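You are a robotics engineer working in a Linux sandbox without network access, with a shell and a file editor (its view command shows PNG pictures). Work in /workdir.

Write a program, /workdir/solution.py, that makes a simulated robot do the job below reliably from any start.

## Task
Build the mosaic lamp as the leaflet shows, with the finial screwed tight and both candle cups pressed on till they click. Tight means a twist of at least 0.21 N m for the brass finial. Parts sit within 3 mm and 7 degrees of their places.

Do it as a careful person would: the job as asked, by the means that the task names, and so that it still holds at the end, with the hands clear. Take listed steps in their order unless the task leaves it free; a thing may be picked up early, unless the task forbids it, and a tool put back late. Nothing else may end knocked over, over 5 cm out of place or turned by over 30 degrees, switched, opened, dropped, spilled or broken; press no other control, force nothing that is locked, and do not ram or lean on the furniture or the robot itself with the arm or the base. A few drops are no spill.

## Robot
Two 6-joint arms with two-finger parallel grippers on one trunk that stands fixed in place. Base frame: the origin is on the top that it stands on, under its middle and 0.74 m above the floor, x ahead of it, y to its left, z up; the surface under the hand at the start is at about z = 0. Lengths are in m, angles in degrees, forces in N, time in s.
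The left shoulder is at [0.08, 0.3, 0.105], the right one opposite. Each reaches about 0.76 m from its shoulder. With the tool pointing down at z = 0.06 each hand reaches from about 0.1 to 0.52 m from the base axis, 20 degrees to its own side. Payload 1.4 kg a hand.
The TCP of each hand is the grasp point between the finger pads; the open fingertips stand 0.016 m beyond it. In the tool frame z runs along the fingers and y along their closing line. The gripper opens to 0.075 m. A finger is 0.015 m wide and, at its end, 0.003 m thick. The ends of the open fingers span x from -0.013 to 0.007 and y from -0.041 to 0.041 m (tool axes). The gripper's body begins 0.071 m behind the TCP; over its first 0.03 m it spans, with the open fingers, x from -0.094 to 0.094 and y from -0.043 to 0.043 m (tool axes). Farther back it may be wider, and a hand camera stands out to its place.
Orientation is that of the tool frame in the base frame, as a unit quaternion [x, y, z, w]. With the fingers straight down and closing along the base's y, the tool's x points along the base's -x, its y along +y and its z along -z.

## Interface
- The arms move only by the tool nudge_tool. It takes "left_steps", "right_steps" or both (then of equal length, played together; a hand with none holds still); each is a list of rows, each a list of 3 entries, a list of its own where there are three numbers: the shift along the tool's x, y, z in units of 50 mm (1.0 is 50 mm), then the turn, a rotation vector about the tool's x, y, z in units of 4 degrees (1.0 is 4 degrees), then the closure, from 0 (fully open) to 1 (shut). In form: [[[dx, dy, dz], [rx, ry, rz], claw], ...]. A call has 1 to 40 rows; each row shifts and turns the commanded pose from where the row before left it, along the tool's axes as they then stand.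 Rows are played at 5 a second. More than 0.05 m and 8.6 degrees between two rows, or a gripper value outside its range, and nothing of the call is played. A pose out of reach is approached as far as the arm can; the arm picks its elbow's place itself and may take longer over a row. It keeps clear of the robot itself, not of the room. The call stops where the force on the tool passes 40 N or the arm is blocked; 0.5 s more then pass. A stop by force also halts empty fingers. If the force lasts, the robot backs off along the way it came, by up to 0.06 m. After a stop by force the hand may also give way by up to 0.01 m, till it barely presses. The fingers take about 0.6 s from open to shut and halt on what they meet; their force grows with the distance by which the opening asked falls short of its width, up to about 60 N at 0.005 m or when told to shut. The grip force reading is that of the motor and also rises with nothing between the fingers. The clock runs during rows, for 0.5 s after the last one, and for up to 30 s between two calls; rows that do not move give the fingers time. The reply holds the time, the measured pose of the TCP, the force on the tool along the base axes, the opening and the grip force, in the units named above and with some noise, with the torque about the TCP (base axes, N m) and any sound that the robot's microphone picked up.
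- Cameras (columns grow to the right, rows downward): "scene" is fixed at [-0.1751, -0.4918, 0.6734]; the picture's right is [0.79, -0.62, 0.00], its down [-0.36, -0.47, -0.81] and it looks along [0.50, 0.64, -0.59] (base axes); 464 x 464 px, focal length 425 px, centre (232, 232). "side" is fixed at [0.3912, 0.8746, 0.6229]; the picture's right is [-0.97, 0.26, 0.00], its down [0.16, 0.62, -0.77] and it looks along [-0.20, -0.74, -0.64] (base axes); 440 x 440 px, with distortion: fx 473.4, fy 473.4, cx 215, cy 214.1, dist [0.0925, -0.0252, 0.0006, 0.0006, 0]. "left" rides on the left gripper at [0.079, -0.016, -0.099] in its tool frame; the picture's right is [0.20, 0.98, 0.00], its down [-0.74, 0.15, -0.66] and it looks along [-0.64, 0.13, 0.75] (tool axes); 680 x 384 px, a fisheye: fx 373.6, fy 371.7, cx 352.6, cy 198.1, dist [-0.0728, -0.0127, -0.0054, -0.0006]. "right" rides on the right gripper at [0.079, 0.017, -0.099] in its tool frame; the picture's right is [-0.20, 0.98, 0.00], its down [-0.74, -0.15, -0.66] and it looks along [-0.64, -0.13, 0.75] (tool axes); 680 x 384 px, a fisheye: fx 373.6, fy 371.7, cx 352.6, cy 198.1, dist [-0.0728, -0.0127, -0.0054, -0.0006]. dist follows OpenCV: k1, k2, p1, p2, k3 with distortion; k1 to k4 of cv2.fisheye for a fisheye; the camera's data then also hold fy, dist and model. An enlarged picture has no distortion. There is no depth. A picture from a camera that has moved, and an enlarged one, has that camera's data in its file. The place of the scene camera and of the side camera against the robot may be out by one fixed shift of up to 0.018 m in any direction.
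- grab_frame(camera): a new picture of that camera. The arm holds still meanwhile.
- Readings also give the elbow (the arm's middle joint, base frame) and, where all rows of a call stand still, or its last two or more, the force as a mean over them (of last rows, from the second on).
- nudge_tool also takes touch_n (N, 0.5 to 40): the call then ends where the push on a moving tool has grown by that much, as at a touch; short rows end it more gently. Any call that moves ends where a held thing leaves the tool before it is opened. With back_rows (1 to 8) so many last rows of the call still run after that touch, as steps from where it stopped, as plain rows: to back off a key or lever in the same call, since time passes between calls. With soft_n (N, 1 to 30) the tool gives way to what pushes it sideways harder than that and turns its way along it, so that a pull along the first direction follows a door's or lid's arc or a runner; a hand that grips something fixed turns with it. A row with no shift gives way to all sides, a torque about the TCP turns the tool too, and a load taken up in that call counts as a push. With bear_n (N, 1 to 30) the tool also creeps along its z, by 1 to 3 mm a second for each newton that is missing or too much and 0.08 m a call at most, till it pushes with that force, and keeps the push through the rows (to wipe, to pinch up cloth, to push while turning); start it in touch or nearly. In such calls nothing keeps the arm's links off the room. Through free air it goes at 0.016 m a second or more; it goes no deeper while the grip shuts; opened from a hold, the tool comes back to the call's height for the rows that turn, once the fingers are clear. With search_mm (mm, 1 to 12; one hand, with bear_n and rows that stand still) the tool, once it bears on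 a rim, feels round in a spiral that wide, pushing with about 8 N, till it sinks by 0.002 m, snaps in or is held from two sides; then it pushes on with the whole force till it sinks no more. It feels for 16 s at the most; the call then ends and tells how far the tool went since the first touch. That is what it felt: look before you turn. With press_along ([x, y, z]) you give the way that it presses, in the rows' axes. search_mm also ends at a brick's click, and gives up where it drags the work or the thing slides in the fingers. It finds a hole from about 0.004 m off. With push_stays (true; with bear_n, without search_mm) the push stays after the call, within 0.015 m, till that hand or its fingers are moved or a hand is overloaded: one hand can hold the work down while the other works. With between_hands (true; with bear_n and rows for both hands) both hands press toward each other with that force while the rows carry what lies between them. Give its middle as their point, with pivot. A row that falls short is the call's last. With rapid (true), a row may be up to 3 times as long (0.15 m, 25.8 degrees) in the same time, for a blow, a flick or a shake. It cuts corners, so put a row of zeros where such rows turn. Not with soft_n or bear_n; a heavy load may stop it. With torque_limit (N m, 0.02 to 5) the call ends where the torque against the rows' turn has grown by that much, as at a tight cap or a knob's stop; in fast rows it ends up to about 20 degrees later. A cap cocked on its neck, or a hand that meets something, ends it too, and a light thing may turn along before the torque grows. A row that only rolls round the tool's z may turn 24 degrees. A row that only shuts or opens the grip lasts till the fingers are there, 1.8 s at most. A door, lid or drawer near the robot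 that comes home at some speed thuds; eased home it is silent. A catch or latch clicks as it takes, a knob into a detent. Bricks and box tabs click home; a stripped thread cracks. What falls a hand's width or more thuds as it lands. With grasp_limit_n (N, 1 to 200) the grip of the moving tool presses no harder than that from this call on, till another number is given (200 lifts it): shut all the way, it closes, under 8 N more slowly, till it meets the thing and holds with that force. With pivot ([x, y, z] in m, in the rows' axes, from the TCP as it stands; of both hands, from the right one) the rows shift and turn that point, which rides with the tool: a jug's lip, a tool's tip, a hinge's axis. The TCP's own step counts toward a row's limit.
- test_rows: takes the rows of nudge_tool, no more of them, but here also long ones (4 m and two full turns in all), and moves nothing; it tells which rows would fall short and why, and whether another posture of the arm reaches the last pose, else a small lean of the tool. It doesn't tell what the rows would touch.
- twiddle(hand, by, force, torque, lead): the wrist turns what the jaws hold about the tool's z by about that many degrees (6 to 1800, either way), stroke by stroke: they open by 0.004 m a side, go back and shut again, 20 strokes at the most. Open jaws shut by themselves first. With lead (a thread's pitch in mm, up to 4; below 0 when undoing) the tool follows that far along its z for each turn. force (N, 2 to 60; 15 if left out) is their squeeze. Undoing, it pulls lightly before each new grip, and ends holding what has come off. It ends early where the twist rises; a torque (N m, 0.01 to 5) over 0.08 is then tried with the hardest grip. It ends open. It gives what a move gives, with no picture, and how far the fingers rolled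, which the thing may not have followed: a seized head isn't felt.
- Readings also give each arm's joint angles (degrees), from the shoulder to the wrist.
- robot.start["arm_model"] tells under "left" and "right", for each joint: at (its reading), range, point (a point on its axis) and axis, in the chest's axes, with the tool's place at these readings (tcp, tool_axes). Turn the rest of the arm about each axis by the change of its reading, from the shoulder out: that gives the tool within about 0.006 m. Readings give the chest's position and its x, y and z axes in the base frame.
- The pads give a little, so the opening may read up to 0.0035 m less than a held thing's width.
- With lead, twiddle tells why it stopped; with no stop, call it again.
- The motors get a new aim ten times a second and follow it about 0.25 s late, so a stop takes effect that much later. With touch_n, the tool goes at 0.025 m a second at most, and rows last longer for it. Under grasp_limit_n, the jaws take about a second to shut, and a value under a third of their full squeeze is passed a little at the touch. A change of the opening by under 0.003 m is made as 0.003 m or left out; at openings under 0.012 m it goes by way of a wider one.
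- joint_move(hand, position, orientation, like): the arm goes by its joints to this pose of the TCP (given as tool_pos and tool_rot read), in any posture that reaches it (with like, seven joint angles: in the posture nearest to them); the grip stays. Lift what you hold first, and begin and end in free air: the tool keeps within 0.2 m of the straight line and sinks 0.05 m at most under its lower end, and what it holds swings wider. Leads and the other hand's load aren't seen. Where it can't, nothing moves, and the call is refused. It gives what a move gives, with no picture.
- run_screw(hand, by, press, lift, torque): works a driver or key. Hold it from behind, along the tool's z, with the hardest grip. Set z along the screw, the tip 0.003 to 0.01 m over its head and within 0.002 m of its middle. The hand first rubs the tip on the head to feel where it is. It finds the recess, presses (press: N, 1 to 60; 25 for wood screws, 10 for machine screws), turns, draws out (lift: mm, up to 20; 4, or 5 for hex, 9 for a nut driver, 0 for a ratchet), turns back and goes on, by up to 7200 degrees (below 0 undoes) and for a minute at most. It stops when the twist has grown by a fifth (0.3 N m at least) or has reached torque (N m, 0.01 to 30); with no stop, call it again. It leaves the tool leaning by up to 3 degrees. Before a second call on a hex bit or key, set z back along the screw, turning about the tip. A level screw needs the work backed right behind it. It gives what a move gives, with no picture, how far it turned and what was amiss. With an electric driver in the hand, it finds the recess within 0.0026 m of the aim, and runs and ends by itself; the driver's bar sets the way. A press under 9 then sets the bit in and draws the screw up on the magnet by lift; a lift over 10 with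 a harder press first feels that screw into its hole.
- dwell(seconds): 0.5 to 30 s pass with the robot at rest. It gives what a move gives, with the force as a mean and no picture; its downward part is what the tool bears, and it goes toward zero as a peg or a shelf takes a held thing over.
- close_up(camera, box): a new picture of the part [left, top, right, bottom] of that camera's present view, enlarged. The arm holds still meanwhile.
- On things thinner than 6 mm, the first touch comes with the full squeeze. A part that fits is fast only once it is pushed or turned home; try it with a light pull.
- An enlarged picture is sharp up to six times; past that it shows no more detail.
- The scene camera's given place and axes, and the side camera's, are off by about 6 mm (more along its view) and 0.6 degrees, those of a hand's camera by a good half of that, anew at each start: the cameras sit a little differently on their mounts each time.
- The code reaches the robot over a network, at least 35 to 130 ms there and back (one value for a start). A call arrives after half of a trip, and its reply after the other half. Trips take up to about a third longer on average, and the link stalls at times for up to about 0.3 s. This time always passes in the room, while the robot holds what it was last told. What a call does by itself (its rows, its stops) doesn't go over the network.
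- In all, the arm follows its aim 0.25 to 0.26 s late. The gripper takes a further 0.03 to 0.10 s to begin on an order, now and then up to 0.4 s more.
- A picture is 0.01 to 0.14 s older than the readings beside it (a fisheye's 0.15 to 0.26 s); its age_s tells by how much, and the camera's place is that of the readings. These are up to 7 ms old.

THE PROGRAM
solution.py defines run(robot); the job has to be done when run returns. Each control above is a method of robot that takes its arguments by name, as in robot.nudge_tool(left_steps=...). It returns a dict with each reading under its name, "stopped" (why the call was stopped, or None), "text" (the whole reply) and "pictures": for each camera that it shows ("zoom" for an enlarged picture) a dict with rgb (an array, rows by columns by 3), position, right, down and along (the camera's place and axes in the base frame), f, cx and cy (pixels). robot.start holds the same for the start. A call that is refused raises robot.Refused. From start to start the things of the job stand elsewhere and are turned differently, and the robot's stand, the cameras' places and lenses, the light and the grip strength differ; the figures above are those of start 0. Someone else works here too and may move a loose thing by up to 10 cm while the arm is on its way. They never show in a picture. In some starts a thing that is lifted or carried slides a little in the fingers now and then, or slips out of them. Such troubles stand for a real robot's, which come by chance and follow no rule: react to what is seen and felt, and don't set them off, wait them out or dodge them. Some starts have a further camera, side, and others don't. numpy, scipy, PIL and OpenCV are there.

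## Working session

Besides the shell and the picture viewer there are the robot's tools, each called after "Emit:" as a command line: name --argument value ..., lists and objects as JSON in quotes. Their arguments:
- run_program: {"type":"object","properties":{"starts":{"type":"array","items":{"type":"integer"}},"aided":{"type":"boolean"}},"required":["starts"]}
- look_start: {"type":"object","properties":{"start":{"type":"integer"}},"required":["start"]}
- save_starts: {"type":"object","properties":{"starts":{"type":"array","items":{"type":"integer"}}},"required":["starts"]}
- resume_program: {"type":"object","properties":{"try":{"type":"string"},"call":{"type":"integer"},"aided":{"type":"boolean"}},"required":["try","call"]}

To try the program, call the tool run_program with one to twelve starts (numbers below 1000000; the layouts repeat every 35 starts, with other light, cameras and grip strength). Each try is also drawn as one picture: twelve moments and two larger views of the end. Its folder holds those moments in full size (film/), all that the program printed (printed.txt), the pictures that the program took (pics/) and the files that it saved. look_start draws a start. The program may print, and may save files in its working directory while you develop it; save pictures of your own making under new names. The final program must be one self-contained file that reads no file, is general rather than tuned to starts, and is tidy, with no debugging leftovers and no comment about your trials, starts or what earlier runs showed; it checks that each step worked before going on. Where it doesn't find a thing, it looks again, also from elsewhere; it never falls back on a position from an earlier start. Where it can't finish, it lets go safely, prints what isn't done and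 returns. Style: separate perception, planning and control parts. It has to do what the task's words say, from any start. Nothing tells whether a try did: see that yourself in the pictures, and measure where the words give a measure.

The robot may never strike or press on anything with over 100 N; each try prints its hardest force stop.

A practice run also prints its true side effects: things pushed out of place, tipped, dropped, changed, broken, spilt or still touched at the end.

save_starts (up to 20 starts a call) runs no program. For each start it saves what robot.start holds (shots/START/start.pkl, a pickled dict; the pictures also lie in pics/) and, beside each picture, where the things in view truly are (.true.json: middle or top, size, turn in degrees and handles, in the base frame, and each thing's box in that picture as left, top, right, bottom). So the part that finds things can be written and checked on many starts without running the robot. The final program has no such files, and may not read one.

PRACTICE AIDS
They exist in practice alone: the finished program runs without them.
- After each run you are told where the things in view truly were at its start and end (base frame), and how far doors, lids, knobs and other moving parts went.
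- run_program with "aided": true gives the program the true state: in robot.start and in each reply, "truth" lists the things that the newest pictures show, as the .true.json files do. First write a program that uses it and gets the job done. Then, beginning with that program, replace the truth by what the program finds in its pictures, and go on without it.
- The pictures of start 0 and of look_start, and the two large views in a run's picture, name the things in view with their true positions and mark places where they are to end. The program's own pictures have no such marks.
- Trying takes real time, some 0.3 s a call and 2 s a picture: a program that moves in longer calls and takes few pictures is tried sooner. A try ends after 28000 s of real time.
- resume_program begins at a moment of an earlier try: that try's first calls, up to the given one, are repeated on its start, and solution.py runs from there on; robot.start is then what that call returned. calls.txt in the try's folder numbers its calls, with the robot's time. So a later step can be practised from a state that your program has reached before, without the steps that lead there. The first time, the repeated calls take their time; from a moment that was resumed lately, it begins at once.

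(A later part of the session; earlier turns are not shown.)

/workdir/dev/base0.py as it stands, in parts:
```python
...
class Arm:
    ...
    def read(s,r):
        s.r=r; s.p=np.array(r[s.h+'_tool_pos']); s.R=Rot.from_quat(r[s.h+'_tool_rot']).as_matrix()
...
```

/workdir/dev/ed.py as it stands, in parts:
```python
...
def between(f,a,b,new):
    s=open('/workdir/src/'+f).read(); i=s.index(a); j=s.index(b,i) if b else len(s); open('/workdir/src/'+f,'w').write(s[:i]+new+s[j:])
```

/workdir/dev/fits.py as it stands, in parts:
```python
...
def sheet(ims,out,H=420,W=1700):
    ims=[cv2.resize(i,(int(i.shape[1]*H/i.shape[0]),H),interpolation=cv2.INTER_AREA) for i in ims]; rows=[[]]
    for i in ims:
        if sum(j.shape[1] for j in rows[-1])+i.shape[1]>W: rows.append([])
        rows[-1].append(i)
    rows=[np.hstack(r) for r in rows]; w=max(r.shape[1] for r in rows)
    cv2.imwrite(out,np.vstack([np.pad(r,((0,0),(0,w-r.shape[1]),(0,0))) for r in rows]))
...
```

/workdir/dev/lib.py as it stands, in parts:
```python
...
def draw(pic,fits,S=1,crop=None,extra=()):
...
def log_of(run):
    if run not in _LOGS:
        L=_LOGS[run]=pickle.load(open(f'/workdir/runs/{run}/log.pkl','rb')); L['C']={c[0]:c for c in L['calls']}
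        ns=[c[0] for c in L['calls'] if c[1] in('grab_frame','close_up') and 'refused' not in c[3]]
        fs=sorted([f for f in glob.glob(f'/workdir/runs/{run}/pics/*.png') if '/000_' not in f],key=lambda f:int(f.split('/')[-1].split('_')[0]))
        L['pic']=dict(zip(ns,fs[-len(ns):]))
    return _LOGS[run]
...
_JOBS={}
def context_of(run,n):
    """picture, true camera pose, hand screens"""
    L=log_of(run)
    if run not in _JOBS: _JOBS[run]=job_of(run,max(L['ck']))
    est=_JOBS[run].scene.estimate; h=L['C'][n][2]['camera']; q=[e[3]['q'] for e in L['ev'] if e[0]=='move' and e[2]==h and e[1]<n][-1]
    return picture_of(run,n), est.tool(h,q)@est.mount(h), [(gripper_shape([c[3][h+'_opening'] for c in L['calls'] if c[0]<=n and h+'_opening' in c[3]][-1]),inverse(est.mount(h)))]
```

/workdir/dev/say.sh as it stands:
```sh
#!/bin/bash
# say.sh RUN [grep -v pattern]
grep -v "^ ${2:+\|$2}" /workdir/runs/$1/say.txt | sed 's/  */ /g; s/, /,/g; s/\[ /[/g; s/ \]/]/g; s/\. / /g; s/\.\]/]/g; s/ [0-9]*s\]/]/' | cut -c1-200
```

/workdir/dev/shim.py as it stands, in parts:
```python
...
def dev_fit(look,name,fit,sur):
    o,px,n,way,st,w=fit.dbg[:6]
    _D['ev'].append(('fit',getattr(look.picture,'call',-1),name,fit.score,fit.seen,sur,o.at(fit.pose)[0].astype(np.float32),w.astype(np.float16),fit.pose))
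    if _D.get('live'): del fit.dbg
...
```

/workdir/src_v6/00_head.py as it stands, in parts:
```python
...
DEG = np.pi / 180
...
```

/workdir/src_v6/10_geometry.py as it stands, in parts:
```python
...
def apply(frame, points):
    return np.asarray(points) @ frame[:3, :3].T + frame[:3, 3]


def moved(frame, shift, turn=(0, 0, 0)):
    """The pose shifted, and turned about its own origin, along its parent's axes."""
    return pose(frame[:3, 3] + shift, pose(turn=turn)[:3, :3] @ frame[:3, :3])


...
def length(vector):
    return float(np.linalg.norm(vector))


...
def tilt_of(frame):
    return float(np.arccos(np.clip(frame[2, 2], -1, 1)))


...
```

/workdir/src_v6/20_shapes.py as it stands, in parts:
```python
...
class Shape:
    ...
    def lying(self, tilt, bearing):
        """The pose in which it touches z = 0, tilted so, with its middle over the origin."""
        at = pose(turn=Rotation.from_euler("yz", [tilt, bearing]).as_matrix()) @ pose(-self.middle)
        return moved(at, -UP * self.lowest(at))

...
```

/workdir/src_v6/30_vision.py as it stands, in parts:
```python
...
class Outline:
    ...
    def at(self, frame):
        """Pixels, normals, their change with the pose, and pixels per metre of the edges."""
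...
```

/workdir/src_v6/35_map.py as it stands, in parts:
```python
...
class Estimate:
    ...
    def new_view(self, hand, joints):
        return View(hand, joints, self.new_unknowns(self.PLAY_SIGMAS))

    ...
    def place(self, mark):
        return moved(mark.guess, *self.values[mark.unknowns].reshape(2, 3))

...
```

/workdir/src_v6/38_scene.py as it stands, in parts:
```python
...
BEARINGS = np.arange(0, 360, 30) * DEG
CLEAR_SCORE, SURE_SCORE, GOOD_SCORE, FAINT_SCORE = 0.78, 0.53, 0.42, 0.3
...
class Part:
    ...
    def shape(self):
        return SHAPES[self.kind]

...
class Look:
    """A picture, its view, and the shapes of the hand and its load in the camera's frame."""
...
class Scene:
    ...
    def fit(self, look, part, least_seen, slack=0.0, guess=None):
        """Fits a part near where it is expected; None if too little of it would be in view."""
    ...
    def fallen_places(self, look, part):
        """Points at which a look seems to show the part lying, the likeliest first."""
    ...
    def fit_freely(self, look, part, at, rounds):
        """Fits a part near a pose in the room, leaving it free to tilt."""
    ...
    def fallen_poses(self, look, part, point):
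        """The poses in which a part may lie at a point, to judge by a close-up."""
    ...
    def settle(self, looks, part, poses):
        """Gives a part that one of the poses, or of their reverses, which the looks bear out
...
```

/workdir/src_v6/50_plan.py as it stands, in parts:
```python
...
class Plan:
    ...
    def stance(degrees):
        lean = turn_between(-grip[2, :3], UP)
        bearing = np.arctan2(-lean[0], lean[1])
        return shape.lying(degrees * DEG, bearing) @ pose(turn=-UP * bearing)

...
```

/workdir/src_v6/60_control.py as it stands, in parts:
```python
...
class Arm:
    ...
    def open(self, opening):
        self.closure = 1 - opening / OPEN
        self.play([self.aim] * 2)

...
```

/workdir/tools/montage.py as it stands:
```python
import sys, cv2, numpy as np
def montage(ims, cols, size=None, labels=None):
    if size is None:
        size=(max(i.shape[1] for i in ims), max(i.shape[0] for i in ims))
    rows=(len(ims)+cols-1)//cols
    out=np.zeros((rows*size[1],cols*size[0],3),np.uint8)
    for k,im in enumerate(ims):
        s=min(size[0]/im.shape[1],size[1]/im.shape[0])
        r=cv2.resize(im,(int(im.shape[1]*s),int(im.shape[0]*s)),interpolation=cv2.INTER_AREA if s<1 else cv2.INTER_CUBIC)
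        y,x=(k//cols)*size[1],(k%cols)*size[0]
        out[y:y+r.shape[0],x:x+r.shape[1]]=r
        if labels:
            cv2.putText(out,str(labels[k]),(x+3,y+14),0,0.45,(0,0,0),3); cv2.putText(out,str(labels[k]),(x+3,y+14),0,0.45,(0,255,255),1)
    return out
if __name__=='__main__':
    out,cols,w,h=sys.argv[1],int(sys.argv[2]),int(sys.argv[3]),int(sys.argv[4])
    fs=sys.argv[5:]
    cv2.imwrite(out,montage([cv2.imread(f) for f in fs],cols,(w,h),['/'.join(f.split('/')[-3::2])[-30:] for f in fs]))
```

```bash
cd /workdir && cat src/50_plan.py && cat src/65_skills.py
```

```text
# ======================================================================================
# Planning: what goes where, how it is held, and the way there
# ======================================================================================

@dataclass(frozen=True)
class Hold:
    """A way to hold a part, in mm, N and degrees; heights count from the part's bottom."""
    width: float
    pinch: float                        # where the pads touch it
    tips: float                         # how low the fingertips go
    force: float
    tilts: range = range(-35, 36, 5)    # how the tool may lean
    aside: float = 0.0                  # how far from the part's axis the fingers meet
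    play: float = 14.0                  # how much wider they are on the way in and out

    @property
    def opening(self):
        return min((self.width + self.play) * MM, OPEN)


PRESSING_TILTS = range(11, 18, 3)       # these put the wrist right above the part
HOLDS = {"bell": Hold(56, 5.5, 1.5, 30), "blue bead": Hold(42, 17, 7, 25),
         "collar": Hold(34, 6, 1.5, 25), "bracket": Hold(27, 8, 2, 40),
         "red bead": Hold(31, 12, 4, 25), "finial": Hold(28, 11, 2.5, 22, PRESSING_TILTS),
         "cup": Hold(56, 21, 12, 40, PRESSING_TILTS), "candle": Hold(36, 23, 14, 12),
         "shade": Hold(58, 34, 24, 12)}
CUP_WALL_HOLD = Hold(5, 24.5, 21, 40, aside=26.6, play=8)


@dataclass(frozen=True)
class Step:
    """A step of the leaflet.  Its part goes on the base part, in whose frame (mm) its bottom
    first meets the base at height `entry` and comes to rest at height `seat`."""
    part: int
    base: int
    entry: float
    seat: float
    x: float = 0.0

    @property
    def base_step(self):
        return next((step for step in STEPS if step.part == self.base), None)

    @property
    def rise(self):
        return (self.entry - self.seat) * MM

    @property
    def hover(self):
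        """How far over its seat the part is held for the camera to see both it and the base."""
        return self.rise + (0.015 if KINDS[self.base] == "foot" else 0.027)


KINDS = ("foot", "bell", "blue bead", "collar", "bracket", "red bead", "finial",
         "cup", "cup", "candle", "candle", "shade", "shade")
STEPS = (Step(1, 0, 159, 29), Step(2, 0, 159, 61), Step(3, 0, 159, 95), Step(4, 0, 159, 107),
         Step(5, 0, 159, 123), Step(6, 0, 159, 147),
         Step(7, 4, 21.5, 12, -PEG_X), Step(8, 4, 21.5, 12, PEG_X),
         Step(9, 7, 20, 16), Step(10, 8, 20, 16), Step(11, 7, 48, 20), Step(12, 8, 48, 20))

# Postures of the left arm, in degrees; the right arm mirrors them.
SURVEY = ((-50, -10, 0, -5, 10, 0), (-65, -40, 30, -15, 20, -110), (-20, -35, 25, -15, 30, -105),
          (35, 10, -20, -10, 20, -110), (-35, 5, -10, -20, -30, 95), (45, -25, 10, -10, -10, 105),
          (45, -30, 20, -25, -25, 110))
PARKED = (45, -25, 10, -5, 0, 0)
ELBOW_BENT = -52 * DEG            # planned poses stay this far from a stretched arm
PICK_HOVER, SET_HOVER = 0.055, 0.025
CLOSE_VIEW, WIDE_VIEW = 0.085, 0.17               # how far the TCP is from what is looked at
HEADINGS = np.arange(-180, 180, 10) * DEG
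SIDES = unit(np.array([side for side in product((-1.0, 0, 1), repeat=3) if any(side)]))


def posture(hand, degrees):
    mirror = 1 if hand == "left" else -1
    return np.array(degrees) * DEG * [mirror, 1, 1, 1, mirror, mirror]


def makeshift_holds(kind):
    """The holds that will do for setting a part aside, the most upright first."""
    holds = [HOLDS[kind], CUP_WALL_HOLD] if kind == "cup" else [HOLDS[kind]]
    return [replace(hold, tilts=range(low, high + 1, 5))
            for low, high in ((-35, 35), (-50, 60), (-90, 90)) for hold in holds]


def leaning(tilt, heading):
    """The axes of a tool that points down.  With tilt above 0 its camera is low."""
    return Rotation.from_euler("yz", [np.pi - tilt, heading]).as_matrix()


def grasp(hold, tilt, heading):
    """The tool's pose in an upright part's frame."""
    turn, slant = leaning(tilt, heading), min(abs(tilt), 40 * DEG)
    pad_x = -2.0 if tilt < 0 else 0.0
    corner = (7 + pad_x) * np.sin(slant)
    pad = np.array([pad_x, hold.aside, 16 - (hold.pinch - hold.tips - corner) / np.cos(slant)])
    return pose((UP * hold.pinch - turn @ pad) * MM, turn)


def beside_fingertips(tool, opening):
    """Points on a level arc at each fingertip."""
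    tips, across = apply(tool, UP * 16 * MM), tool[:3, 1] * (opening / 2 + 2 * MM)
    return np.array([tips + side * apply(pose(turn=UP * angle), across)
                     for side in (-1, 1) for angle in np.arange(-30, 31, 10) * DEG])


class Body:
    """The room that a hand takes up, with what it carries: convex pieces in the tool's frame."""

    def __init__(self, opening, load=None):
        half = opening / 2 / MM
        levels = ((16, 3), (3, 5), (-12, 7.3), (-30, 15), (-49, 23), (-60, 23))
        pieces = [[(x, side * (half + y), z) for z, thick in pair
                   for x in (7.5, 0.82 * z - 20.5) for y in (0, thick)]
                  for pair in pairwise(levels) for side in (-1, 1)]
        pieces += [list(product(*box)) for box in (
            ((-94, 9), (-half - 34, half + 34), (-58, -78)), ((-94, 4), (-45, 45), (-78, -110)),
            ((-80, -8), (-36, 36), (-110, -200)), ((-10, 75), (-22, 22), (-108, -128)),
            ((68, 102), (-34, 34), (-90, -128)))]
        pieces = [np.array(piece) * MM for piece in pieces]
        self.bulk = np.vstack(pieces[6:])
        if load is not None:
            pieces.append(load)
        self.corners = np.vstack(pieces)
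        self.bounds = np.array([(piece @ SIDES.T).max(0) for piece in pieces])

    def distances(self, tool, points):
        """How far the fingertips, and all the rest, are from the nearest point."""
        local = apply(inverse(tool), points)
        near = (abs(local - local.clip(self.corners.min(0), self.corners.max(0))) < 0.04).all(1)
        gaps = ((local[near] @ SIDES.T)[:, None] - self.bounds).max(2).min(0, initial=0.04)
        return gaps[:4].min(), gaps[4:].min()


def solid_points(kind, with_core):
    """Points that fill out a part, in its frame; its core is the round body that is grasped."""
    points = SHAPES[kind].hull
    if kind == "foot":
        extra = product((-4, 4), (-4, 4), range(30, 160, 6))
    elif kind == "bracket":
        extra = [(side * x, y, np.interp(x, (22, 33, 42, 58), (12, 24, 24, 10)))
                 for side in (-1, 1) for x in range(14, 68, 4) for y in (-4, 4)]
    else:
        extra = [(0, 0, SHAPES[kind].height / MM)]
    points = np.vstack([points, np.array(list(extra)) * MM])
    if not with_core:
        points = points[np.hypot(*points[:, :2].T) > SHAPES[kind].solids[0].radius + 3 * MM]
    return points[np.unique((points / (4 * MM)).round(), axis=0, return_index=True)[1]]


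def parked_arm(hand):
    """Points on an arm and its hand where it parks."""
    joints = posture(hand, PARKED)
    return np.vstack([*(link_balls(hand, joints)[:, None] + 1.5 * LINK_RADIUS * SIDES),
                      apply(tool_pose(hand, joints), 1.2 * Body(OPEN).corners)])


def raised(hand, joints, height):
    """The joints with the TCP raised to this height, the fingers pointing outward as far as
    that takes."""
    tool, _, axes = arm_chain(hand, joints)
    tool[2, 3] = max(tool[2, 3], height)
    for _ in range(24):
        found = joints_for(hand, tool)
        if found is None or found[2] < min(ELBOW_BENT, joints[2]) - 5 * DEG:
            excess = 5 * DEG
        else:
            excess = found[3] - max(JOINT_HIGH[3] - 2 * DEG, joints[3])
        if excess < 0.05 * DEG:
            return np.clip(found, JOINT_LOW + DEG, JOINT_HIGH - DEG)
        tool = moved(tool, 0, -0.7 * excess * axes[3])
    return joints


class Room:
    """What an arm has to keep clear of: the parts, the robot's own bases and mast, the other
    arm where it parks, and whatever else may stand beyond the parts, like the leaflet."""

    def __init__(self, scene, to_grasp=None):
        self.estimate = scene.estimate
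        ring = np.array([(np.cos(a), np.sin(a), 0) for a in np.arange(0, 360, 20) * DEG])
        left, right = (apply(self.estimate.base(hand), ARM_BASE[hand]) * [1, 1, 0]
                       for hand in HANDS)
        posts = [centre + radius * ring + UP * z
                 for centre, radius, height in ((left, 0.06, 0.16), (right, 0.06, 0.16),
                                                ((left + right) / 2 - [0.06, 0, 0], 0.04, 0.5))
                 for z in np.arange(0, height, 0.025)]
        parts = [apply(scene.place(part), solid_points(part.kind, with_core=part is not to_grasp))
                 for part in scene.known()]
        things = posts + parts + scene.obstacles
        self.points = {hand: KDTree(np.vstack([*things, parked_arm(other)]))
                       for hand, other in zip(HANDS, HANDS[::-1])}
        self.outward = ring
        self.border = (np.reshape(scene.work_area, (-1, 3)) @ ring.T).max(0, initial=-1)

    def contains(self, point):
        """Whether a point lies among the parts or close by them."""
        return (self.outward @ point < self.border + 0.04).all()

    def headroom(self, points):
        """How far the points stay above the trays and all that may stand beyond the parts."""
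        beyond = points @ self.outward.T - self.border - 0.065
        ground = np.maximum(np.clip(1.4 * beyond.max(1), 0.014, 0.12),
                            np.clip(1.4 * beyond[:, 0], 0, 0.28) * (self.border[0] > 0))
        return (points[:, 2] - ground).min()

    def clearances(self, hand, joints, body):
        """How far the fingertips, and all the rest of the arm, are from the nearest thing."""
        tool, points = self.estimate.tool(hand, joints), self.points[hand]
        balls = apply(tool @ inverse(tool_pose(hand, joints)), link_balls(hand, joints))
        tips, rest = body.distances(tool, points.data)
        links = min(points.query(balls, distance_upper_bound=0.1)[0].min(), self.headroom(balls))
        return tips, min(rest, self.headroom(apply(tool, body.bulk)), links - LINK_RADIUS)

    def ease(self, hand, tool, lifts, body):
        """How well a hand can work straight above a pose; below 0 it can't, near 1 is best."""
        postures = [self.estimate.joints(hand, moved(tool, UP * lift)) for lift in lifts]
        slack = min(joint_room(joints, ELBOW_BENT) for joints in postures) / DEG - 1
        if slack < 0:
            return -1.0
        tips, rest = np.min([self.clearances(hand, q, body) for q in postures], 0) / MM - (0.5, 2)
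        if min(tips, rest) < 0:
            return -1.0
        return slack / (slack + 2) * tips / (tips + 1) * rest / (rest + 2)

    def route(self, hand, start, goal, body):
        """Joint waypoints up, across and down, no higher than is needed to pass well clear;
        None if there is no free way."""
        def gaps(postures):
            return np.array([min(self.clearances(hand, joints, body)) for joints in postures])

        at_ends, best, most = min(0.03, *gaps((start, goal)) - 2 * MM), None, -np.inf
        wanted = np.interp(np.arange(25), (0, 5, 19, 24), (at_ends, 0.03, 0.03, at_ends))
        low, high = (tool_pose(hand, end)[2, 3] for end in (start, goal))
        for height in max(low, high) + np.arange(0, 0.3, 0.025):
            up, down = ([raised(hand, end, z) for z in np.linspace(level, height, 5)]
                        for end, level in ((start, low), (goal, high)))
            across = gaps(np.linspace(up[-1], down[-1], 25))
            spare = min(across - wanted)
            if spare > most and min(*across, *gaps(up + down)) > min(at_ends, 2 * MM):
                best, most = up + down[::-1], spare
            if most >= 0:
                break
        return best


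@dataclass
class Plan:
    hand: str
    hold: Hold
    pick: np.ndarray      # the tool's pose when it takes the part
    place: np.ndarray     # and when the part is seated
    ease: float


def plan_transfers(room, kind, hold, source, lift, target, rise):
    """The ways to lift a part off its source and to bring it down from `rise` above its
    target, with this hold, the easiest first."""
    def picking_ease(tool):
        is_level = abs(tool[2, 1]) < 0.2 and apply(tool, body.corners)[:, 2].min() > ground
        return room.ease(hand, tool, (0, lift), body) if is_level else -1.0

    body, shape, plans = Body(hold.opening), SHAPES[kind], []
    ground = shape.lowest(source)
    for hand, tilt in product(HANDS, np.array(hold.tilts) * DEG):
        grasps = [grasp(hold, tilt, heading) for heading in HEADINGS]
        picks = np.array([picking_ease(source @ g) for g in grasps])
        if picks.max() < 0:
            continue
        places = np.array([room.ease(hand, target @ g, np.linspace(rise, 0, 3), body)
                           for g in grasps])
        ease = np.outer(picks.clip(0), places.clip(0)) / (1 + 8 * (tilt - 12 * DEG) ** 2)
        if kind == "finial":
            ease *= min((places > 0.1).sum() / 18, 1)
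        if shape.turn_period:
            ease[abs(wrap(np.subtract.outer(HEADINGS, HEADINGS), shape.turn_period)) > DEG] = 0
        for i, j in enumerate(ease.argmax(1)):
            if ease[i, j] > 0:
                plans.append(Plan(hand, hold, source @ grasps[i], target @ grasps[j], ease[i, j]))
                plans[-1].dbg = (hand, hold.aside, round(tilt / DEG), round(picks[i], 2), round(places[j], 2))  #DEV
    return sorted(plans, key=lambda plan: -plan.ease)


def plan_setting_down(room, hand, shape, grip, opening, spots):
    """Poses in which a hand can set down what it holds, one for each spot that allows it, the
    easiest first.  Where the hand cannot lean enough, the part is left to tip upright, or else
    is laid down so that it can be grasped from nearer its top."""
    def stance(degrees):
        lean = turn_between(-grip[2, :3], UP)
        bearing = np.arctan2(-lean[0], lean[1])
        return shape.lying(degrees * DEG, bearing) @ pose(turn=-UP * bearing)

    def easiest(spot, stances):
        turned = [moved(spot, 0, UP * yaw)
                  for yaw in np.arange(0, 2 * np.pi, shape.turn_period or 10 * DEG)]
        eases = [min(room.ease(hand, at @ each @ inverse(grip), (2 * MM, SET_HOVER), body)
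                     for each in stances) for at in turned]
        return max(eases), turned[np.argmax(eases)] @ stances[0]

    body = Body(opening, apply(grip, shape.hull))
    for tilts in ([0], [10], [20], [28], [85, 120], [70], [100], [55]):
        choices = [easiest(spot, [stance(tilt) for tilt in tilts]) for spot in spots]
        if any(ease > 0 for ease, _ in choices):
            break
    return [at for ease, at in sorted(choices, key=lambda choice: -choice[0]) if ease > 0]


def plan_views(room, point, distance):
    """Hands and postures that look at a point from three sides, the easiest first."""
    body, views = Body(OPEN), []
    for hand, tilt, heading in product(HANDS, (0, 15 * DEG, 30 * DEG), HEADINGS[::2]):
        tool = pose(point, leaning(tilt, heading)) @ pose((0.4 * distance - 0.044, 0, -distance))
        ease = room.ease(hand, tool, (0, -0.015), body) * (1 if tilt else 0.5)
        views.append((ease, heading, hand, tool))
    taken = []
    for ease, heading, hand, tool in sorted(views, key=lambda view: -view[0]):
        is_new = all(abs(wrap(heading - other)) > 30 * DEG for other in taken)
        if ease > 0.1 and is_new and len(taken) < 3:
            taken.append(heading)
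            yield hand, room.estimate.joints(hand, tool)


def plan_search(room, first_hand, last_seen):
    """Hands and postures that look the table over: first where a part was last seen, then
    all round, and then at one spot after the other from several sides."""
    if last_seen is not None:
        yield from plan_views(room, last_seen * [1, 1, 0], WIDE_VIEW)
    for hand, degrees in product(sorted(HANDS, key=lambda hand: hand != first_hand), SURVEY):
        joints = posture(hand, np.add(degrees, (8, 0, 0, 0, 0, 0)))
        if min(room.clearances(hand, joints, Body(OPEN))) > 0.01:
            yield hand, joints
    for y, x in product(np.arange(-0.56, 0.57, 0.14), np.arange(0.1, 0.6, 0.12)):
        if room.contains((x, y, 0)):
            yield from plan_views(room, (x, y, 0), WIDE_VIEW)


def turning_range(room, hand, target, grip, rise, opening):
    """The least and the greatest yaw to which a hand can turn a part that it holds at target."""
    def limit(way):
        for yaw in way * np.arange(0, 240, 5) * DEG:
            tool = moved(target, 0, UP * (yaw + way * 5 * DEG)) @ inverse(grip)
            if room.ease(hand, tool, (0, rise), body) < 0.1:
                break
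        return yaw

    body = Body(opening)
    return limit(-1), limit(1)


# ======================================================================================
# Control: joining a held part to the lamp
# ======================================================================================

SEATED = 1.2 * MM
LOOSE_HEIGHT = {"finial": 9 * MM, "cup": 6.8 * MM}    # over its seat, when just set on
THREAD_LENGTH, THREAD_PITCH = 7.6 * MM, 1.25 * MM
TIGHTENING_TWIST = 1.45 * 0.21                        # N m: what is asked, with a margin


def height_over(arm, target):
    return arm.pose[2, 3] - target[2, 3]


def under_part(arm, target):
    """The target, shifted to right under the held part."""
    return moved(target, (arm.pose - target)[:3, 3] * [1, 1, 0])


def lower(arm, target):
    """Lowers the held part till it is at the target or meets something; gives its height."""
    stroke, aim = 9 * MM, np.inf
    while SEATED < height_over(arm, target) < aim + 3.5 * MM:
        aim = max(height_over(arm, target) - stroke, -2.5 * MM)
        arm.glide(moved(target, UP * aim), stroke / 3)
        stroke = 14 * MM
    dev_say("lowered", difference(arm.pose, target) * DEV_UNITS, arm.force)  #DEV
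    return height_over(arm, target)


def draw_off(arm, height):
    """Lifts the held part by light pulls; tells whether it came along all the way."""
    start = arm.pose
    while (risen := height_over(arm, start)) < height - 3 * MM:
        arm.glide(moved(start, UP * (risen + 7 * MM)), 3 * MM)
        dev_say("drawn", difference(arm.pose, start) * DEV_UNITS, arm.force)  #DEV
        if height_over(arm, start) < risen + 3 * MM:
            arm.glide(moved(start, UP * risen))
            return False
    return True


def trial_offsets(is_round):
    """Shifts and turns by which to try a part that catches, the smallest first."""
    for radius, count in ((0, 1), (1.6 * MM, 6), (3.2 * MM, 9)):
        for i in range(count):
            angle = 2 * np.pi * i / count
            for twist in [0] if is_round else (0, 6, -6) if count == 1 else [(0, 5, -5)[i % 3]]:
                yield radius * np.array([np.cos(angle), np.sin(angle), 0]), UP * twist * DEG


def slide_on(arm, target):
    """Slides the held part down to the target.  Where it catches, it is lifted a little
    and set down again, each time somewhat aside."""
    height = lower(arm, target)
    for trial, offset in enumerate(trial_offsets(not arm.part.shape.turn_period)):
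        if height < SEATED * min(1 + trial / 4, 2):
            return
        aside = moved(target, *offset)
        arm.glide(moved(aside, UP * (height + 4 * MM)), 3 * MM)
        arm.glide(moved(aside, UP * max(height - 5 * MM, -2.5 * MM)), 3 * MM)
        dev_say("pecked", offset[0][:2] / MM, difference(arm.pose, target) * DEV_UNITS, arm.force)  #DEV
        if height_over(arm, target) < height - 2 * MM:
            lower(arm, aside)
        height = height_over(arm, target)
    if height > 2 * SEATED:
        raise Trouble(f"the {arm.part.kind} does not go down")


def press_home(arm, target):
    """Presses a cup that sits on its peg harder and harder, till it clicks."""
    def press(forces):
        joints = arm.joints_at(moved(target, UP * height_over(arm, target)))
        arm.play([joints] * len(forces), np.outer(forces, (0, 0, -1, 0, 0, 0)))
        dev_say("press", forces[-1], difference(arm.pose, target) * DEV_UNITS, arm.force, dev_truth("cup", target))  #DEV
        return "snap" in arm.heard or "click" in arm.heard

    target = under_part(arm, target)
    for force in range(6, 28, 3):
        if press([force - 2, force - 1, force]):
            break
        if force >= 15 and height_over(arm, target) > LOOSE_HEIGHT["cup"]:
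            break
    if not press(np.linspace(force, 0, 5)[1:]):
        raise Trouble("the cup did not click")


class Screwing:
    """Screws down the held finial, which sits on its thread, by strokes between two yaws."""

    def __init__(self, arm, target, yaws):
        self.arm, self.target = arm, under_part(arm, target)
        self.last_yaw, self.first_yaw = yaws
        self.yaw, self.height = 0.0, height_over(arm, target)

    def turn(self, yaw, step=7 * DEG, push=0.0, **options):
        """Turns the hand about the stem; tells whether it got all the way."""
        yaws = np.linspace(self.yaw, yaw, 2 + int(abs(yaw - self.yaw) / step))[1:]
        poses = [moved(self.target, UP * self.height, UP * angle) for angle in yaws]
        arrived = self.arm.play([self.arm.joints_at(at) for at in poses],
                                np.tile((0, 0, -push, 0, 0, 0), (len(poses), 1)), **options)
        middle = (self.yaw + yaw) / 2
        self.yaw = yaw if arrived else middle + wrap(self.yaw_as_read() - middle)
        return arrived

    def yaw_as_read(self):
        return yaw_of(inverse(self.target) @ self.arm.pose)

    def relax(self):
        """Takes the strain off the finial."""
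        self.turn(self.yaw + wrap(self.yaw_as_read() - self.yaw))

    def swing_back(self, yaw):
        self.arm.open(HOLDS["finial"].width * MM + 0.01)
        self.turn(yaw)

    def run_down(self):
        """Turns the finial with a light grip till it meets its seat."""
        stroke = (self.first_yaw - self.last_yaw) / (2 * np.pi)
        self.turn(self.first_yaw, push=1)
        for _ in range(int((THREAD_LENGTH / THREAD_PITCH + 3) / stroke)):
            self.arm.shut(HOLDS["finial"].force)
            is_free = self.turn(self.last_yaw, push=2, torque_limit=0.12)
            dev_say("turned", is_free, self.height / MM, difference(self.arm.pose, self.target)[:3] / MM, self.arm.moment[2], self.arm.opening, dev_truth("finial", self.target))  #DEV
            if height_over(self.arm, self.target) > LOOSE_HEIGHT["finial"] + SEATED:
                raise Trouble("the finial does not take its thread")
            sunk = THREAD_PITCH * (self.first_yaw - self.yaw) / (2 * np.pi)
            self.height = max(min(self.height, THREAD_LENGTH) - sunk, 0)
            if not is_free and (self.height < 1.5 * MM or sunk < 0.1 * MM):
                return
            self.swing_back(self.first_yaw)
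        raise Trouble("the finial does not come to its seat")

    def twists(self, count):
        """Turns on by small steps, and gives the twist that is read after each."""
        for _ in range(count):
            self.turn(self.yaw - 3 * DEG, 1.1 * DEG, push=2 * (self.arm.closure == 1))
            dev_say("twist", self.arm.moment[2], wrap(self.yaw_as_read() - self.yaw) / DEG, self.arm.opening, dev_truth("finial", self.target)[3:], dev_truth("bracket", self.target)[3:], dev_truth("foot", self.target))  #DEV
            yield self.arm.moment[2]

    def tighten(self):
        """Draws the finial tight with a hard grip, allowing for the wrist's own friction."""
        steps = min(int((self.first_yaw - self.last_yaw) / (3 * DEG)), 26)
        for force in (48, 60, 60):
            self.swing_back((self.first_yaw + self.last_yaw + 3 * DEG * steps) / 2)
            friction, twists = np.mean(list(self.twists(6))[1:]), []
            self.arm.shut(force)
            for twist in self.twists(steps - 6):
                twists.append(twist - friction)
                if sum(twists[-3:]) / 3 > TIGHTENING_TWIST:
                    return self.relax()
            self.relax()
        raise Trouble("the finial does not draw tight")
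```

```bash
cd /workdir && cp -r src src_v6 && PLAIN=1 H=300 python3 dev/fits.py /tmp/a.png 023_start211 457,458,463,468,473 023_start32 478,479,480,486,491; dev/say.sh 023_start32 | grep -n "settle\|found\|TROUBLE" | head -12;  dev/say.sh 023_start211 | grep -n "settle\|found\|TROUBLE" | head
```

```text
126:[410] TROUBLE the part slipped out of the fingers [333,107,3,-117,2]
128:[431] settle [(0,513),(0,510),(0,513),(0,511),(180,60),(180,-11),(180,-10),(180,60)] [0.7,0.65,0.71,0.7]
129:[431] found cup [330 110.2 17.8] 0.05003 [333,107,4,-117,0]
148:[471] TROUBLE the fingers did not close on the cup [182,-351,-12,72,44]
149:[491] settle [(123,17),(132,50),(128,-27),(57,-220),(48,65),(52,-240)] [0.83]
150:[516] settle [(95,-117),(85,-116)] []
151:[645] settle [(131,42),(127,58),(128,68),(49,-116),(53,-100),(52,-102)] [0.62]
152:[692] settle [(115,73),(116,147),(119,331),(65,-112),(64,-105),(61,-98)] [0.67,0.66,0.67,0.68]
153:[714] settle [(27,-416),(29,-413),(29,-416),(153,-215),(151,-221),(151,-220)] []
154:[760] settle [(29,-375),(53,8),(151,-199),(127,-158)] [0.55,0.61]
155:[783] settle [(117,25),(123,248),(121,221),(63,-90),(57,-74),(59,-51)] [0.67,0.67,0.67]
156:[863] TROUBLE the cup is nowhere to be seen [284,-150,120,-156,0]
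159:[450] TROUBLE the fingers did not close on the candle [291,-52,4,-85,0]
161:[473] settle [(0,401),(0,403),(0,404),(0,406),(180,416),(180,417),(180,417),(180,416)] [0.88,0.83,0.86,0.86]
162:[473] found candle [290.3 -52.5 15.6] 179.7 [291,-52,4,-85,0]
163:[473] TROUBLE no hand can reach the candle [291,-52,4,-85,0]
164:[473] TROUBLE no hand can reach the candle [291,-52,4,-85,0]
165:[473] TROUBLE no hand can reach the candle [291,-52,4,-85,0]
166:[473] TROUBLE no hand can reach the candle [291,-52,4,-85,0]
167:[473] TROUBLE no hand can reach the candle [291,-52,4,-85,0]
168:[473] TROUBLE no hand can reach the candle [291,-52,4,-85,0]
169:[473] TROUBLE no hand can reach the candle [291,-52,4,-85,0]Traceback (most recent call last):
  File "/workdir/dev/fits.py", line 21, in <module>
    a=sys.argv[2:]; sheet([shot(r,int(n),marks=not os.environ.get('PLAIN')) for r,ns in zip(a[::2],a[1::2]) for n in ns.split(',')],sys.argv[1],int(os.environ.get('H',420)))
                           ~~~~^^^^^^^^^^^^^^^^^^^^^^^^^^^^^^^^^^^^^^^^^^^^
  File "/workdir/dev/fits.py", line 6, in shot
    f=L[run]['pic'][n]; im=cv2.imread(f); k=0
      ~~~~~~~~~~~~~^^^
KeyError: 480
```

View /tmp/a.png

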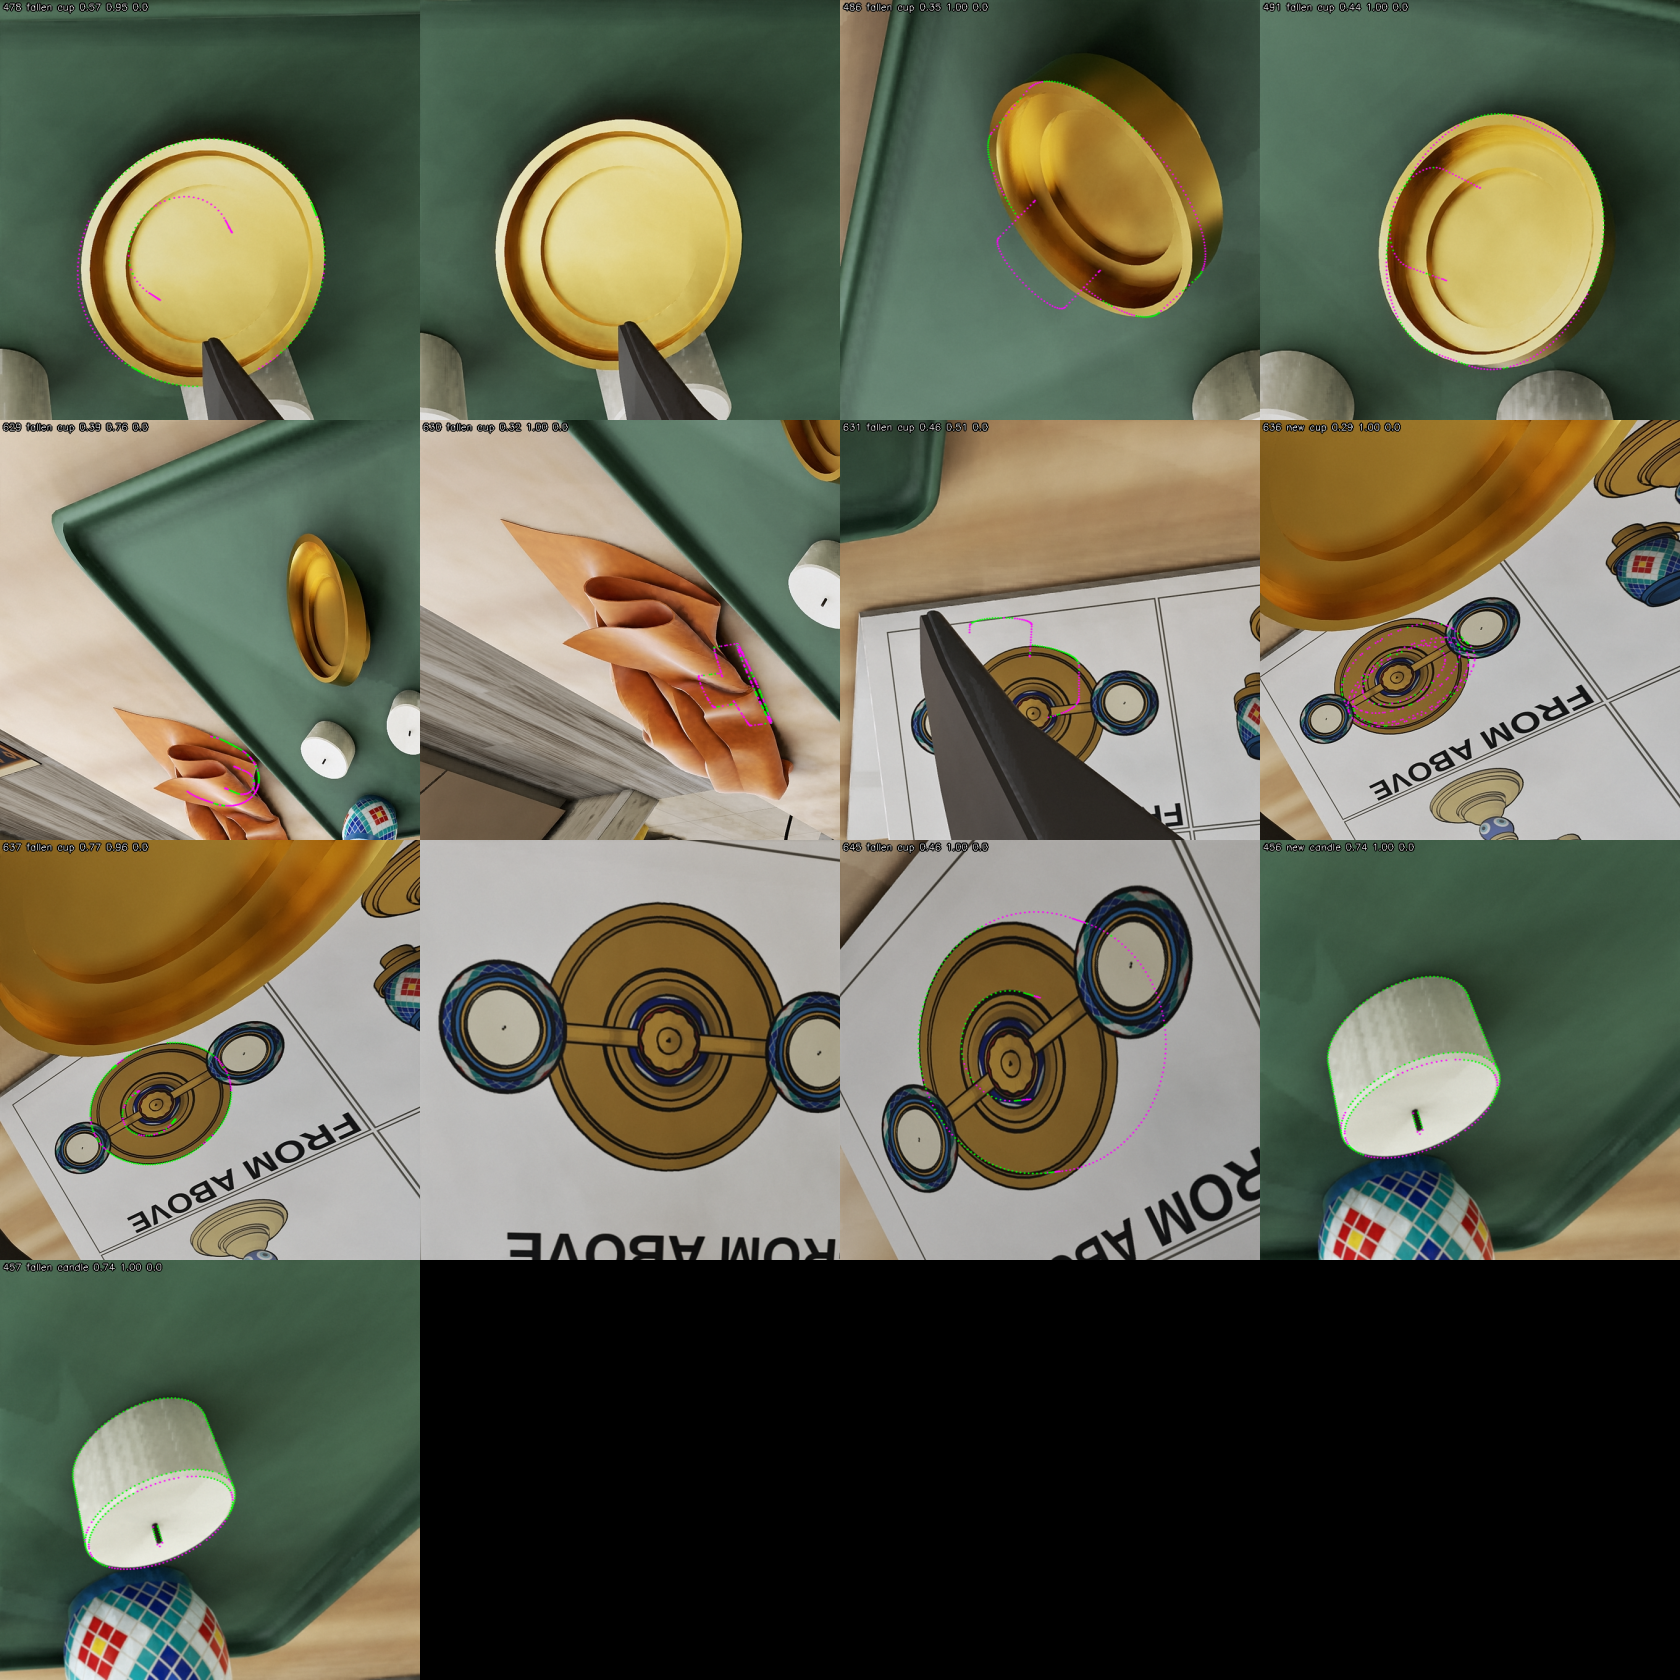

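```bash
cd /workdir && cat > dev/t_fall2.py <<'E'
exec(open('dev/lib.py').read()); exec(open('dev/fits.py').read().split('\n',2)[2])
import time
def look_of(run,n):
    L=log_of(run)
    pic,cam,scr=context_of(run,n); h=L['C'][n][2]['camera']; q=[e[3]['q'] for e in L['ev'] if e[0]=='move' and e[2]==h and e[1]<n][-1]
    return Look(pic,_JOBS[run].scene.estimate.new_view(h,q),scr)
def case(run,kind,ns,wide=None,point=None):
    looks=[look_of(run,n) for n in ns]; sc=_JOBS[run].scene
    part=[p for p in sc.parts if p.kind==kind and not p.built_in][0]; part.mark=None
    show=lambda at:'%.0f/%.0f%s'%(tilt_of(at)/DEG,np.arctan2(at[1,2],at[0,2])/DEG,(apply(at,part.shape.middle)*1e3).round().astype(int))
    if wide:
        P=sc.fallen_places(look_of(run,wide),part); print('places',[(p*1e3).round() for p in P]); point=P[0] if point is None else min(P,key=lambda p:length(p-point))
    poses=[]
    for n,look in zip(ns,looks):
        t=time.time(); F=sc.fallen_poses(look,part,np.array(point)); print(kind,n,'%.1fs'%(time.time()-t),'%.2f'%_D['ev'][-1][3],*map(show,F))
        if F and not poses: point=apply(F[0],part.shape.middle)
        poses+=F
    if poses: sc.settle(looks,part,poses); print([e[2] for e in _D['ev'] if e[0]=='say'][-1])
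    print('  ->',part.mark and show(sc.place(part)))
    return [draw(l.picture,[sc.fit(l,part,.1)] if part.mark else []) for l in looks]
if __name__=='__main__' and sys.argv[0].endswith('t_fall2.py'):
    L=log_of('023_start32'); print([(n,L['C'][n][1]) for n in L['pic'] if 470<n<492])
    ims=case('023_start32','cup',[478,479,486,491],[n for n in L['pic'] if 470<n<492][0])
    ims+=case('023_start211','candle',[457,463,468,473],None,[.2903,-.0525,.022])
    sheet(ims,'/tmp/a.png',H=300,W=1250)
E
python3 dev/t_fall2.py; ls runs/*/ -d | wc -l; grep -l "DATA" runs/*/say.txt; grep -h "settle\|found" runs/0{19,22,23}*/say.txt | cut -c1-170 | head -50
```

```text
[(476, 'grab_frame'), (477, 'close_up'), (478, 'close_up'), (479, 'close_up'), (485, 'grab_frame'), (486, 'close_up'), (490, 'grab_frame'), (491, 'close_up')]
places [array([ 169., -349.,   32.]), array([ 293., -551.,   32.]), array([ 213., -481.,   32.])]
cup 478 2.8s 0.57 123/30[ 168 -345   35]
cup 479 2.8s 0.58 123/30[ 168 -345   34] 132/59[ 172 -347   36] 128/-9[ 168 -339   35]
cup 486 2.5s 0.35
cup 491 2.5s 0.44
[0 0s] settle [(123, 62), (123, 62), (132, 78), (128, 3), (57, -271), (57, -262), (48, -81), (52, -305)] [0.56, 0.56, 0.54]
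  -> 132/60[ 173 -345   31]
candle 457 2.4s 0.74 0/-59[291 -52  22]
candle 463 2.4s 0.70 0/165[289 -53  21]
candle 468 2.3s 0.75 0/-45[290 -53  22]
candle 473 2.3s 0.73 0/148[289 -52  21]
[0 0s] settle [(0, 406), (0, 406), (0, 403), (0, 404), (180, 418), (180, 417), (180, 418), (180, 417)] [0.88, 0.83, 0.87, 0.86]
  -> 180/22[290 -53  15]
89
runs/016_start24/say.txt
[180 315s] settle [(0, 502), (0, 504), (0, 503), (0, 502), (180, 440), (180, 441), (180, 441), (180, 440)] [0.91, 0.85, 0.84, 0.88]
[180 315s] found collar [333.2 162.6   9. ] 0.1845 [330, 165, 4, -89, 0]
[184 413s] settle [(0, 487), (0, 488), (0, 487), (0, 486), (180, 425), (180, 425), (180, 426), (180, 425)] [0.87, 0.86, 0.87, 0.85]
[184 413s] found collar [384.4 346.    9.6] 0.08061 [389, 345, 4, -93, 0]
[92 187s] found blue bead [237.6 440.4  21.6] 0.0256 [235, 440, 4, -90, 0]
[99 197s] found cup [ 210.9 -136.3   18.1] 0.004551 [206, -141, 4, 88, 0]
[101 197s] found shade [377.5 -35.7  37.8] 0.01206 [372, -38, 4, -92, 0]
[193 338s] settle [(0, 412), (0, 412), (0, 412), (0, 412), (180, 360), (180, 360), (180, 361), (180, 361)] [0.79, 0.81, 0.77, 0.77]
[193 338s] found collar [374.1 445.9   9.3] 0.1257 [371, 442, 4, -82, 0]
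[476 992s] settle [(19, -307), (161, -292)] [0.68]
[496 1025s] settle [(0, 734), (0, 733), (0, 732), (0, 733), (180, 167), (180, 156), (180, 170), (180, 164)] [0.8, 0.8, 0.75, 0.79]
[496 1025s] found shade [322.7 -23.7  38.8] 0.1496 [324, -23, 4, -77, 0]
[482 956s] settle [(89, -75), (121, -117), (65, 35), (91, -81), (59, -153), (115, 6)] [0.54]
[506 987s] settle [(0, 460), (4, 379), (0, 463), (0, 462), (4, 353), (0, 465), (4, 389), (4, 387), (180, 439), (176, 438), (180, 438), (180, 438), (176, 439), (180, 438),
[506 987s] found candle [ 242.4 -377.4   23.8] 0.2336 [254, -371, 4, 17, 0]
[473 1012s] settle [(0, 401), (0, 403), (0, 404), (0, 406), (180, 416), (180, 417), (180, 417), (180, 416)] [0.88, 0.83, 0.86, 0.86]
[473 1012s] found candle [290.3 -52.5  15.6] 179.7 [291, -52, 4, -85, 0]
[164 398s] settle [(0, 449), (0, 449), (0, 448), (0, 448), (180, 392), (180, 393), (180, 392), (180, 392)] [0.8, 0.83, 0.84, 0.82]
[164 398s] found collar [361.7 452.8   9.8] 0.09486 [361, 453, 4, -87, 0]
[101 194s] settle [(0, 809), (0, 809), (0, 808), (0, 808), (180, -99), (180, -105), (180, -98), (180, -93)] [0.81, 0.87, 0.86, 0.86]
[101 194s] found bell [330.4 240.2  20.2] 0.1209 [344, 242, 4, -89, 0]
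[101 182s] settle [(0, 773), (0, 772), (0, 767), (0, 765), (180, -143), (180, -28), (180, -101), (180, -118)] [0.78, 0.84, 0.85, 0.85]
[101 182s] found bell [342.9 214.6  18.9] 0.2626 [337, 216, 4, -91, 0]
[431 902s] settle [(0, 513), (0, 510), (0, 513), (0, 511), (180, 60), (180, -11), (180, -10), (180, 60)] [0.7, 0.65, 0.71, 0.7]
[431 902s] found cup [330.  110.2  17.8] 0.05003 [333, 107, 4, -117, 0]
[491 1004s] settle [(123, 17), (132, 50), (128, -27), (57, -220), (48, 65), (52, -240)] [0.83]
[516 1050s] settle [(95, -117), (85, -116)] []
[645 1296s] settle [(131, 42), (127, 58), (128, 68), (49, -116), (53, -100), (52, -102)] [0.62]
[692 1417s] settle [(115, 73), (116, 147), (119, 331), (65, -112), (64, -105), (61, -98)] [0.67, 0.66, 0.67, 0.68]
[714 1477s] settle [(27, -416), (29, -413), (29, -416), (153, -215), (151, -221), (151, -220)] []
[760 1587s] settle [(29, -375), (53, 8), (151, -199), (127, -158)] [0.55, 0.61]
[783 1650s] settle [(117, 25), (123, 248), (121, 221), (63, -90), (57, -74), (59, -51)] [0.67, 0.67, 0.67]
[900 1902s] settle [(84, -172), (96, -289)] []
[920 1940s] settle [(117, -64), (63, -273)] [0.56]
[978 2052s] settle [(95, -112), (85, -120)] []
[1018 2119s] settle [(116, -9), (64, -121)] []
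[1064 2211s] settle [(114, -254), (57, 28), (66, -333), (123, -158)] [0.61, 0.61]
[1100 2271s] settle [(128, 71), (126, 71), (93, 23), (52, -102), (54, -101), (87, -106)] [0.63]
[1157 2415s] settle [(29, -428), (118, -277), (46, -184), (151, -218), (62, -282), (134, -181)] []
[1209 2550s] settle [(118, 198), (119, 245), (62, -83), (61, -73)] [0.65, 0.66, 0.69]
[1269 2668s] settle [(32, -392), (148, -191)] []
```

```bash
cd /workdir && python3 - <<'E'
exec(open('dev/ed.py').read())
between('38_scene.py','    def fallen_poses(self, look, part, point):','    def settle(self','''    def fallen_poses(self, look, part, point):
        """The poses in which a part may lie at or behind a point, to judge by a close-up."""
        def in_sight(stance):
            middle = stance[2] @ np.r_[part.shape.middle, 1] + part.floor
            spot = eye + (point - eye) * (middle - eye[2]) / (point - eye)[2]
            return moved(stance, [*spot[:2], part.floor])

        def strongest(poses, rounds, most):
            fits = sorted(filter(None, (self.fit_freely(look, part, at, rounds) for at in poses)),
                          key=lambda fit: -(fit.score - 0.15) * fit.extent)[:most]
            if rounds > 1 and fits: dev_fit(look, "fallen " + part.kind, fits[0], 0)  #DEV
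            return {fit.score: camera @ fit.pose for fit in fits}

        camera = self.estimate.camera(look.view)
        eye = camera[:3, 3]
        guesses = [in_sight(part.shape.lying(*angles))
                   for angles in [(0, 0), *product(np.arange(22, 121, 22.5) * DEG, BEARINGS)]]
        found = strongest(strongest(guesses, 1, 8).values(), 4, 3)
        return [at for score, at in found.items() if score > SURE_SCORE]

''')
E
python3 dev/t_fall2.py; python3 dev/t_fall.py 016_start24 | grep -v "^      "
```

```text
[(476, 'grab_frame'), (477, 'close_up'), (478, 'close_up'), (479, 'close_up'), (485, 'grab_frame'), (486, 'close_up'), (490, 'grab_frame'), (491, 'close_up')]
places [array([ 169., -349.,   32.]), array([ 293., -551.,   32.]), array([ 213., -481.,   32.])]
cup 478 3.5s 0.47
cup 479 3.3s 0.84 44/-137[ 179 -336   23] 44/-137[ 179 -336   23]
cup 486 2.9s 0.73 44/-137[ 181 -334   24]
cup 491 3.3s 0.46
[0 0s] settle [(44, 706), (44, 702), (44, 704), (136, 77), (136, 89), (136, -7)] [0.84, 0.84, 0.72, 0.76]
  -> 44/-137[ 180 -335   23]
candle 457 2.7s 0.74 0/-59[291 -52  22] 3/-153[290 -52  22] 3/-154[290 -52  22]
candle 463 2.7s 0.70 0/167[289 -53  21] 4/-149[289 -54  22] 4/-149[289 -54  22]
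candle 468 2.9s 0.75 0/-44[290 -53  22] 4/146[289 -52  23]
candle 473 2.7s 0.73 0/146[289 -52  21]
[0 0s] settle [(0, 406), (3, 265), (3, 261), (0, 405), (4, 262), (4, 263), (0, 405), (4, 244), (0, 404), (180, 417), (177, 418), (177, 419), (180, 417), (176, 419), (176, 419), (180, 418), (176, 418), (180, 418)] [0.88, 0.83, 0.86, 0.86]
  -> 180/22[290 -53  15]
finial 90 4.1s 0.78 119/94[-7 -1  1] 50/-61[-1  0  1] 62/-109[-8 -9  5]
finial 95 4.4s 0.73 116/97[-6  1 -2]
finial 99 4.1s 0.45
  -> 118/95[-5  1  0] true tilt 119 3.2s
blue bead 133 2.8s 0.22
blue bead 138 3.6s 0.38
blue bead 142 2.2s 0.32
  -> None true tilt 72 0.0s
candle 172 5.8s 0.80 91/130[-2  6 -2] 88/-51[1 1 0]
candle 176 6.5s 0.75 91/130[-2  5 -2] 91/130[-2  5 -2] 92/-50[2 1 0]
candle 180 4.6s 0.72 91/130[-3  5  0] 89/-50[0 0 1]
  -> 91/130[-2  6 -1] true tilt 90 4.9s
shade 200 3.9s 0.54 91/144[-2  2 -1]
shade 204 4.3s 0.81 90/142[-2  1  0]
shade 208 3.9s 0.48
  -> 90/142[-2  2 -1] true tilt 90 1.9s
```

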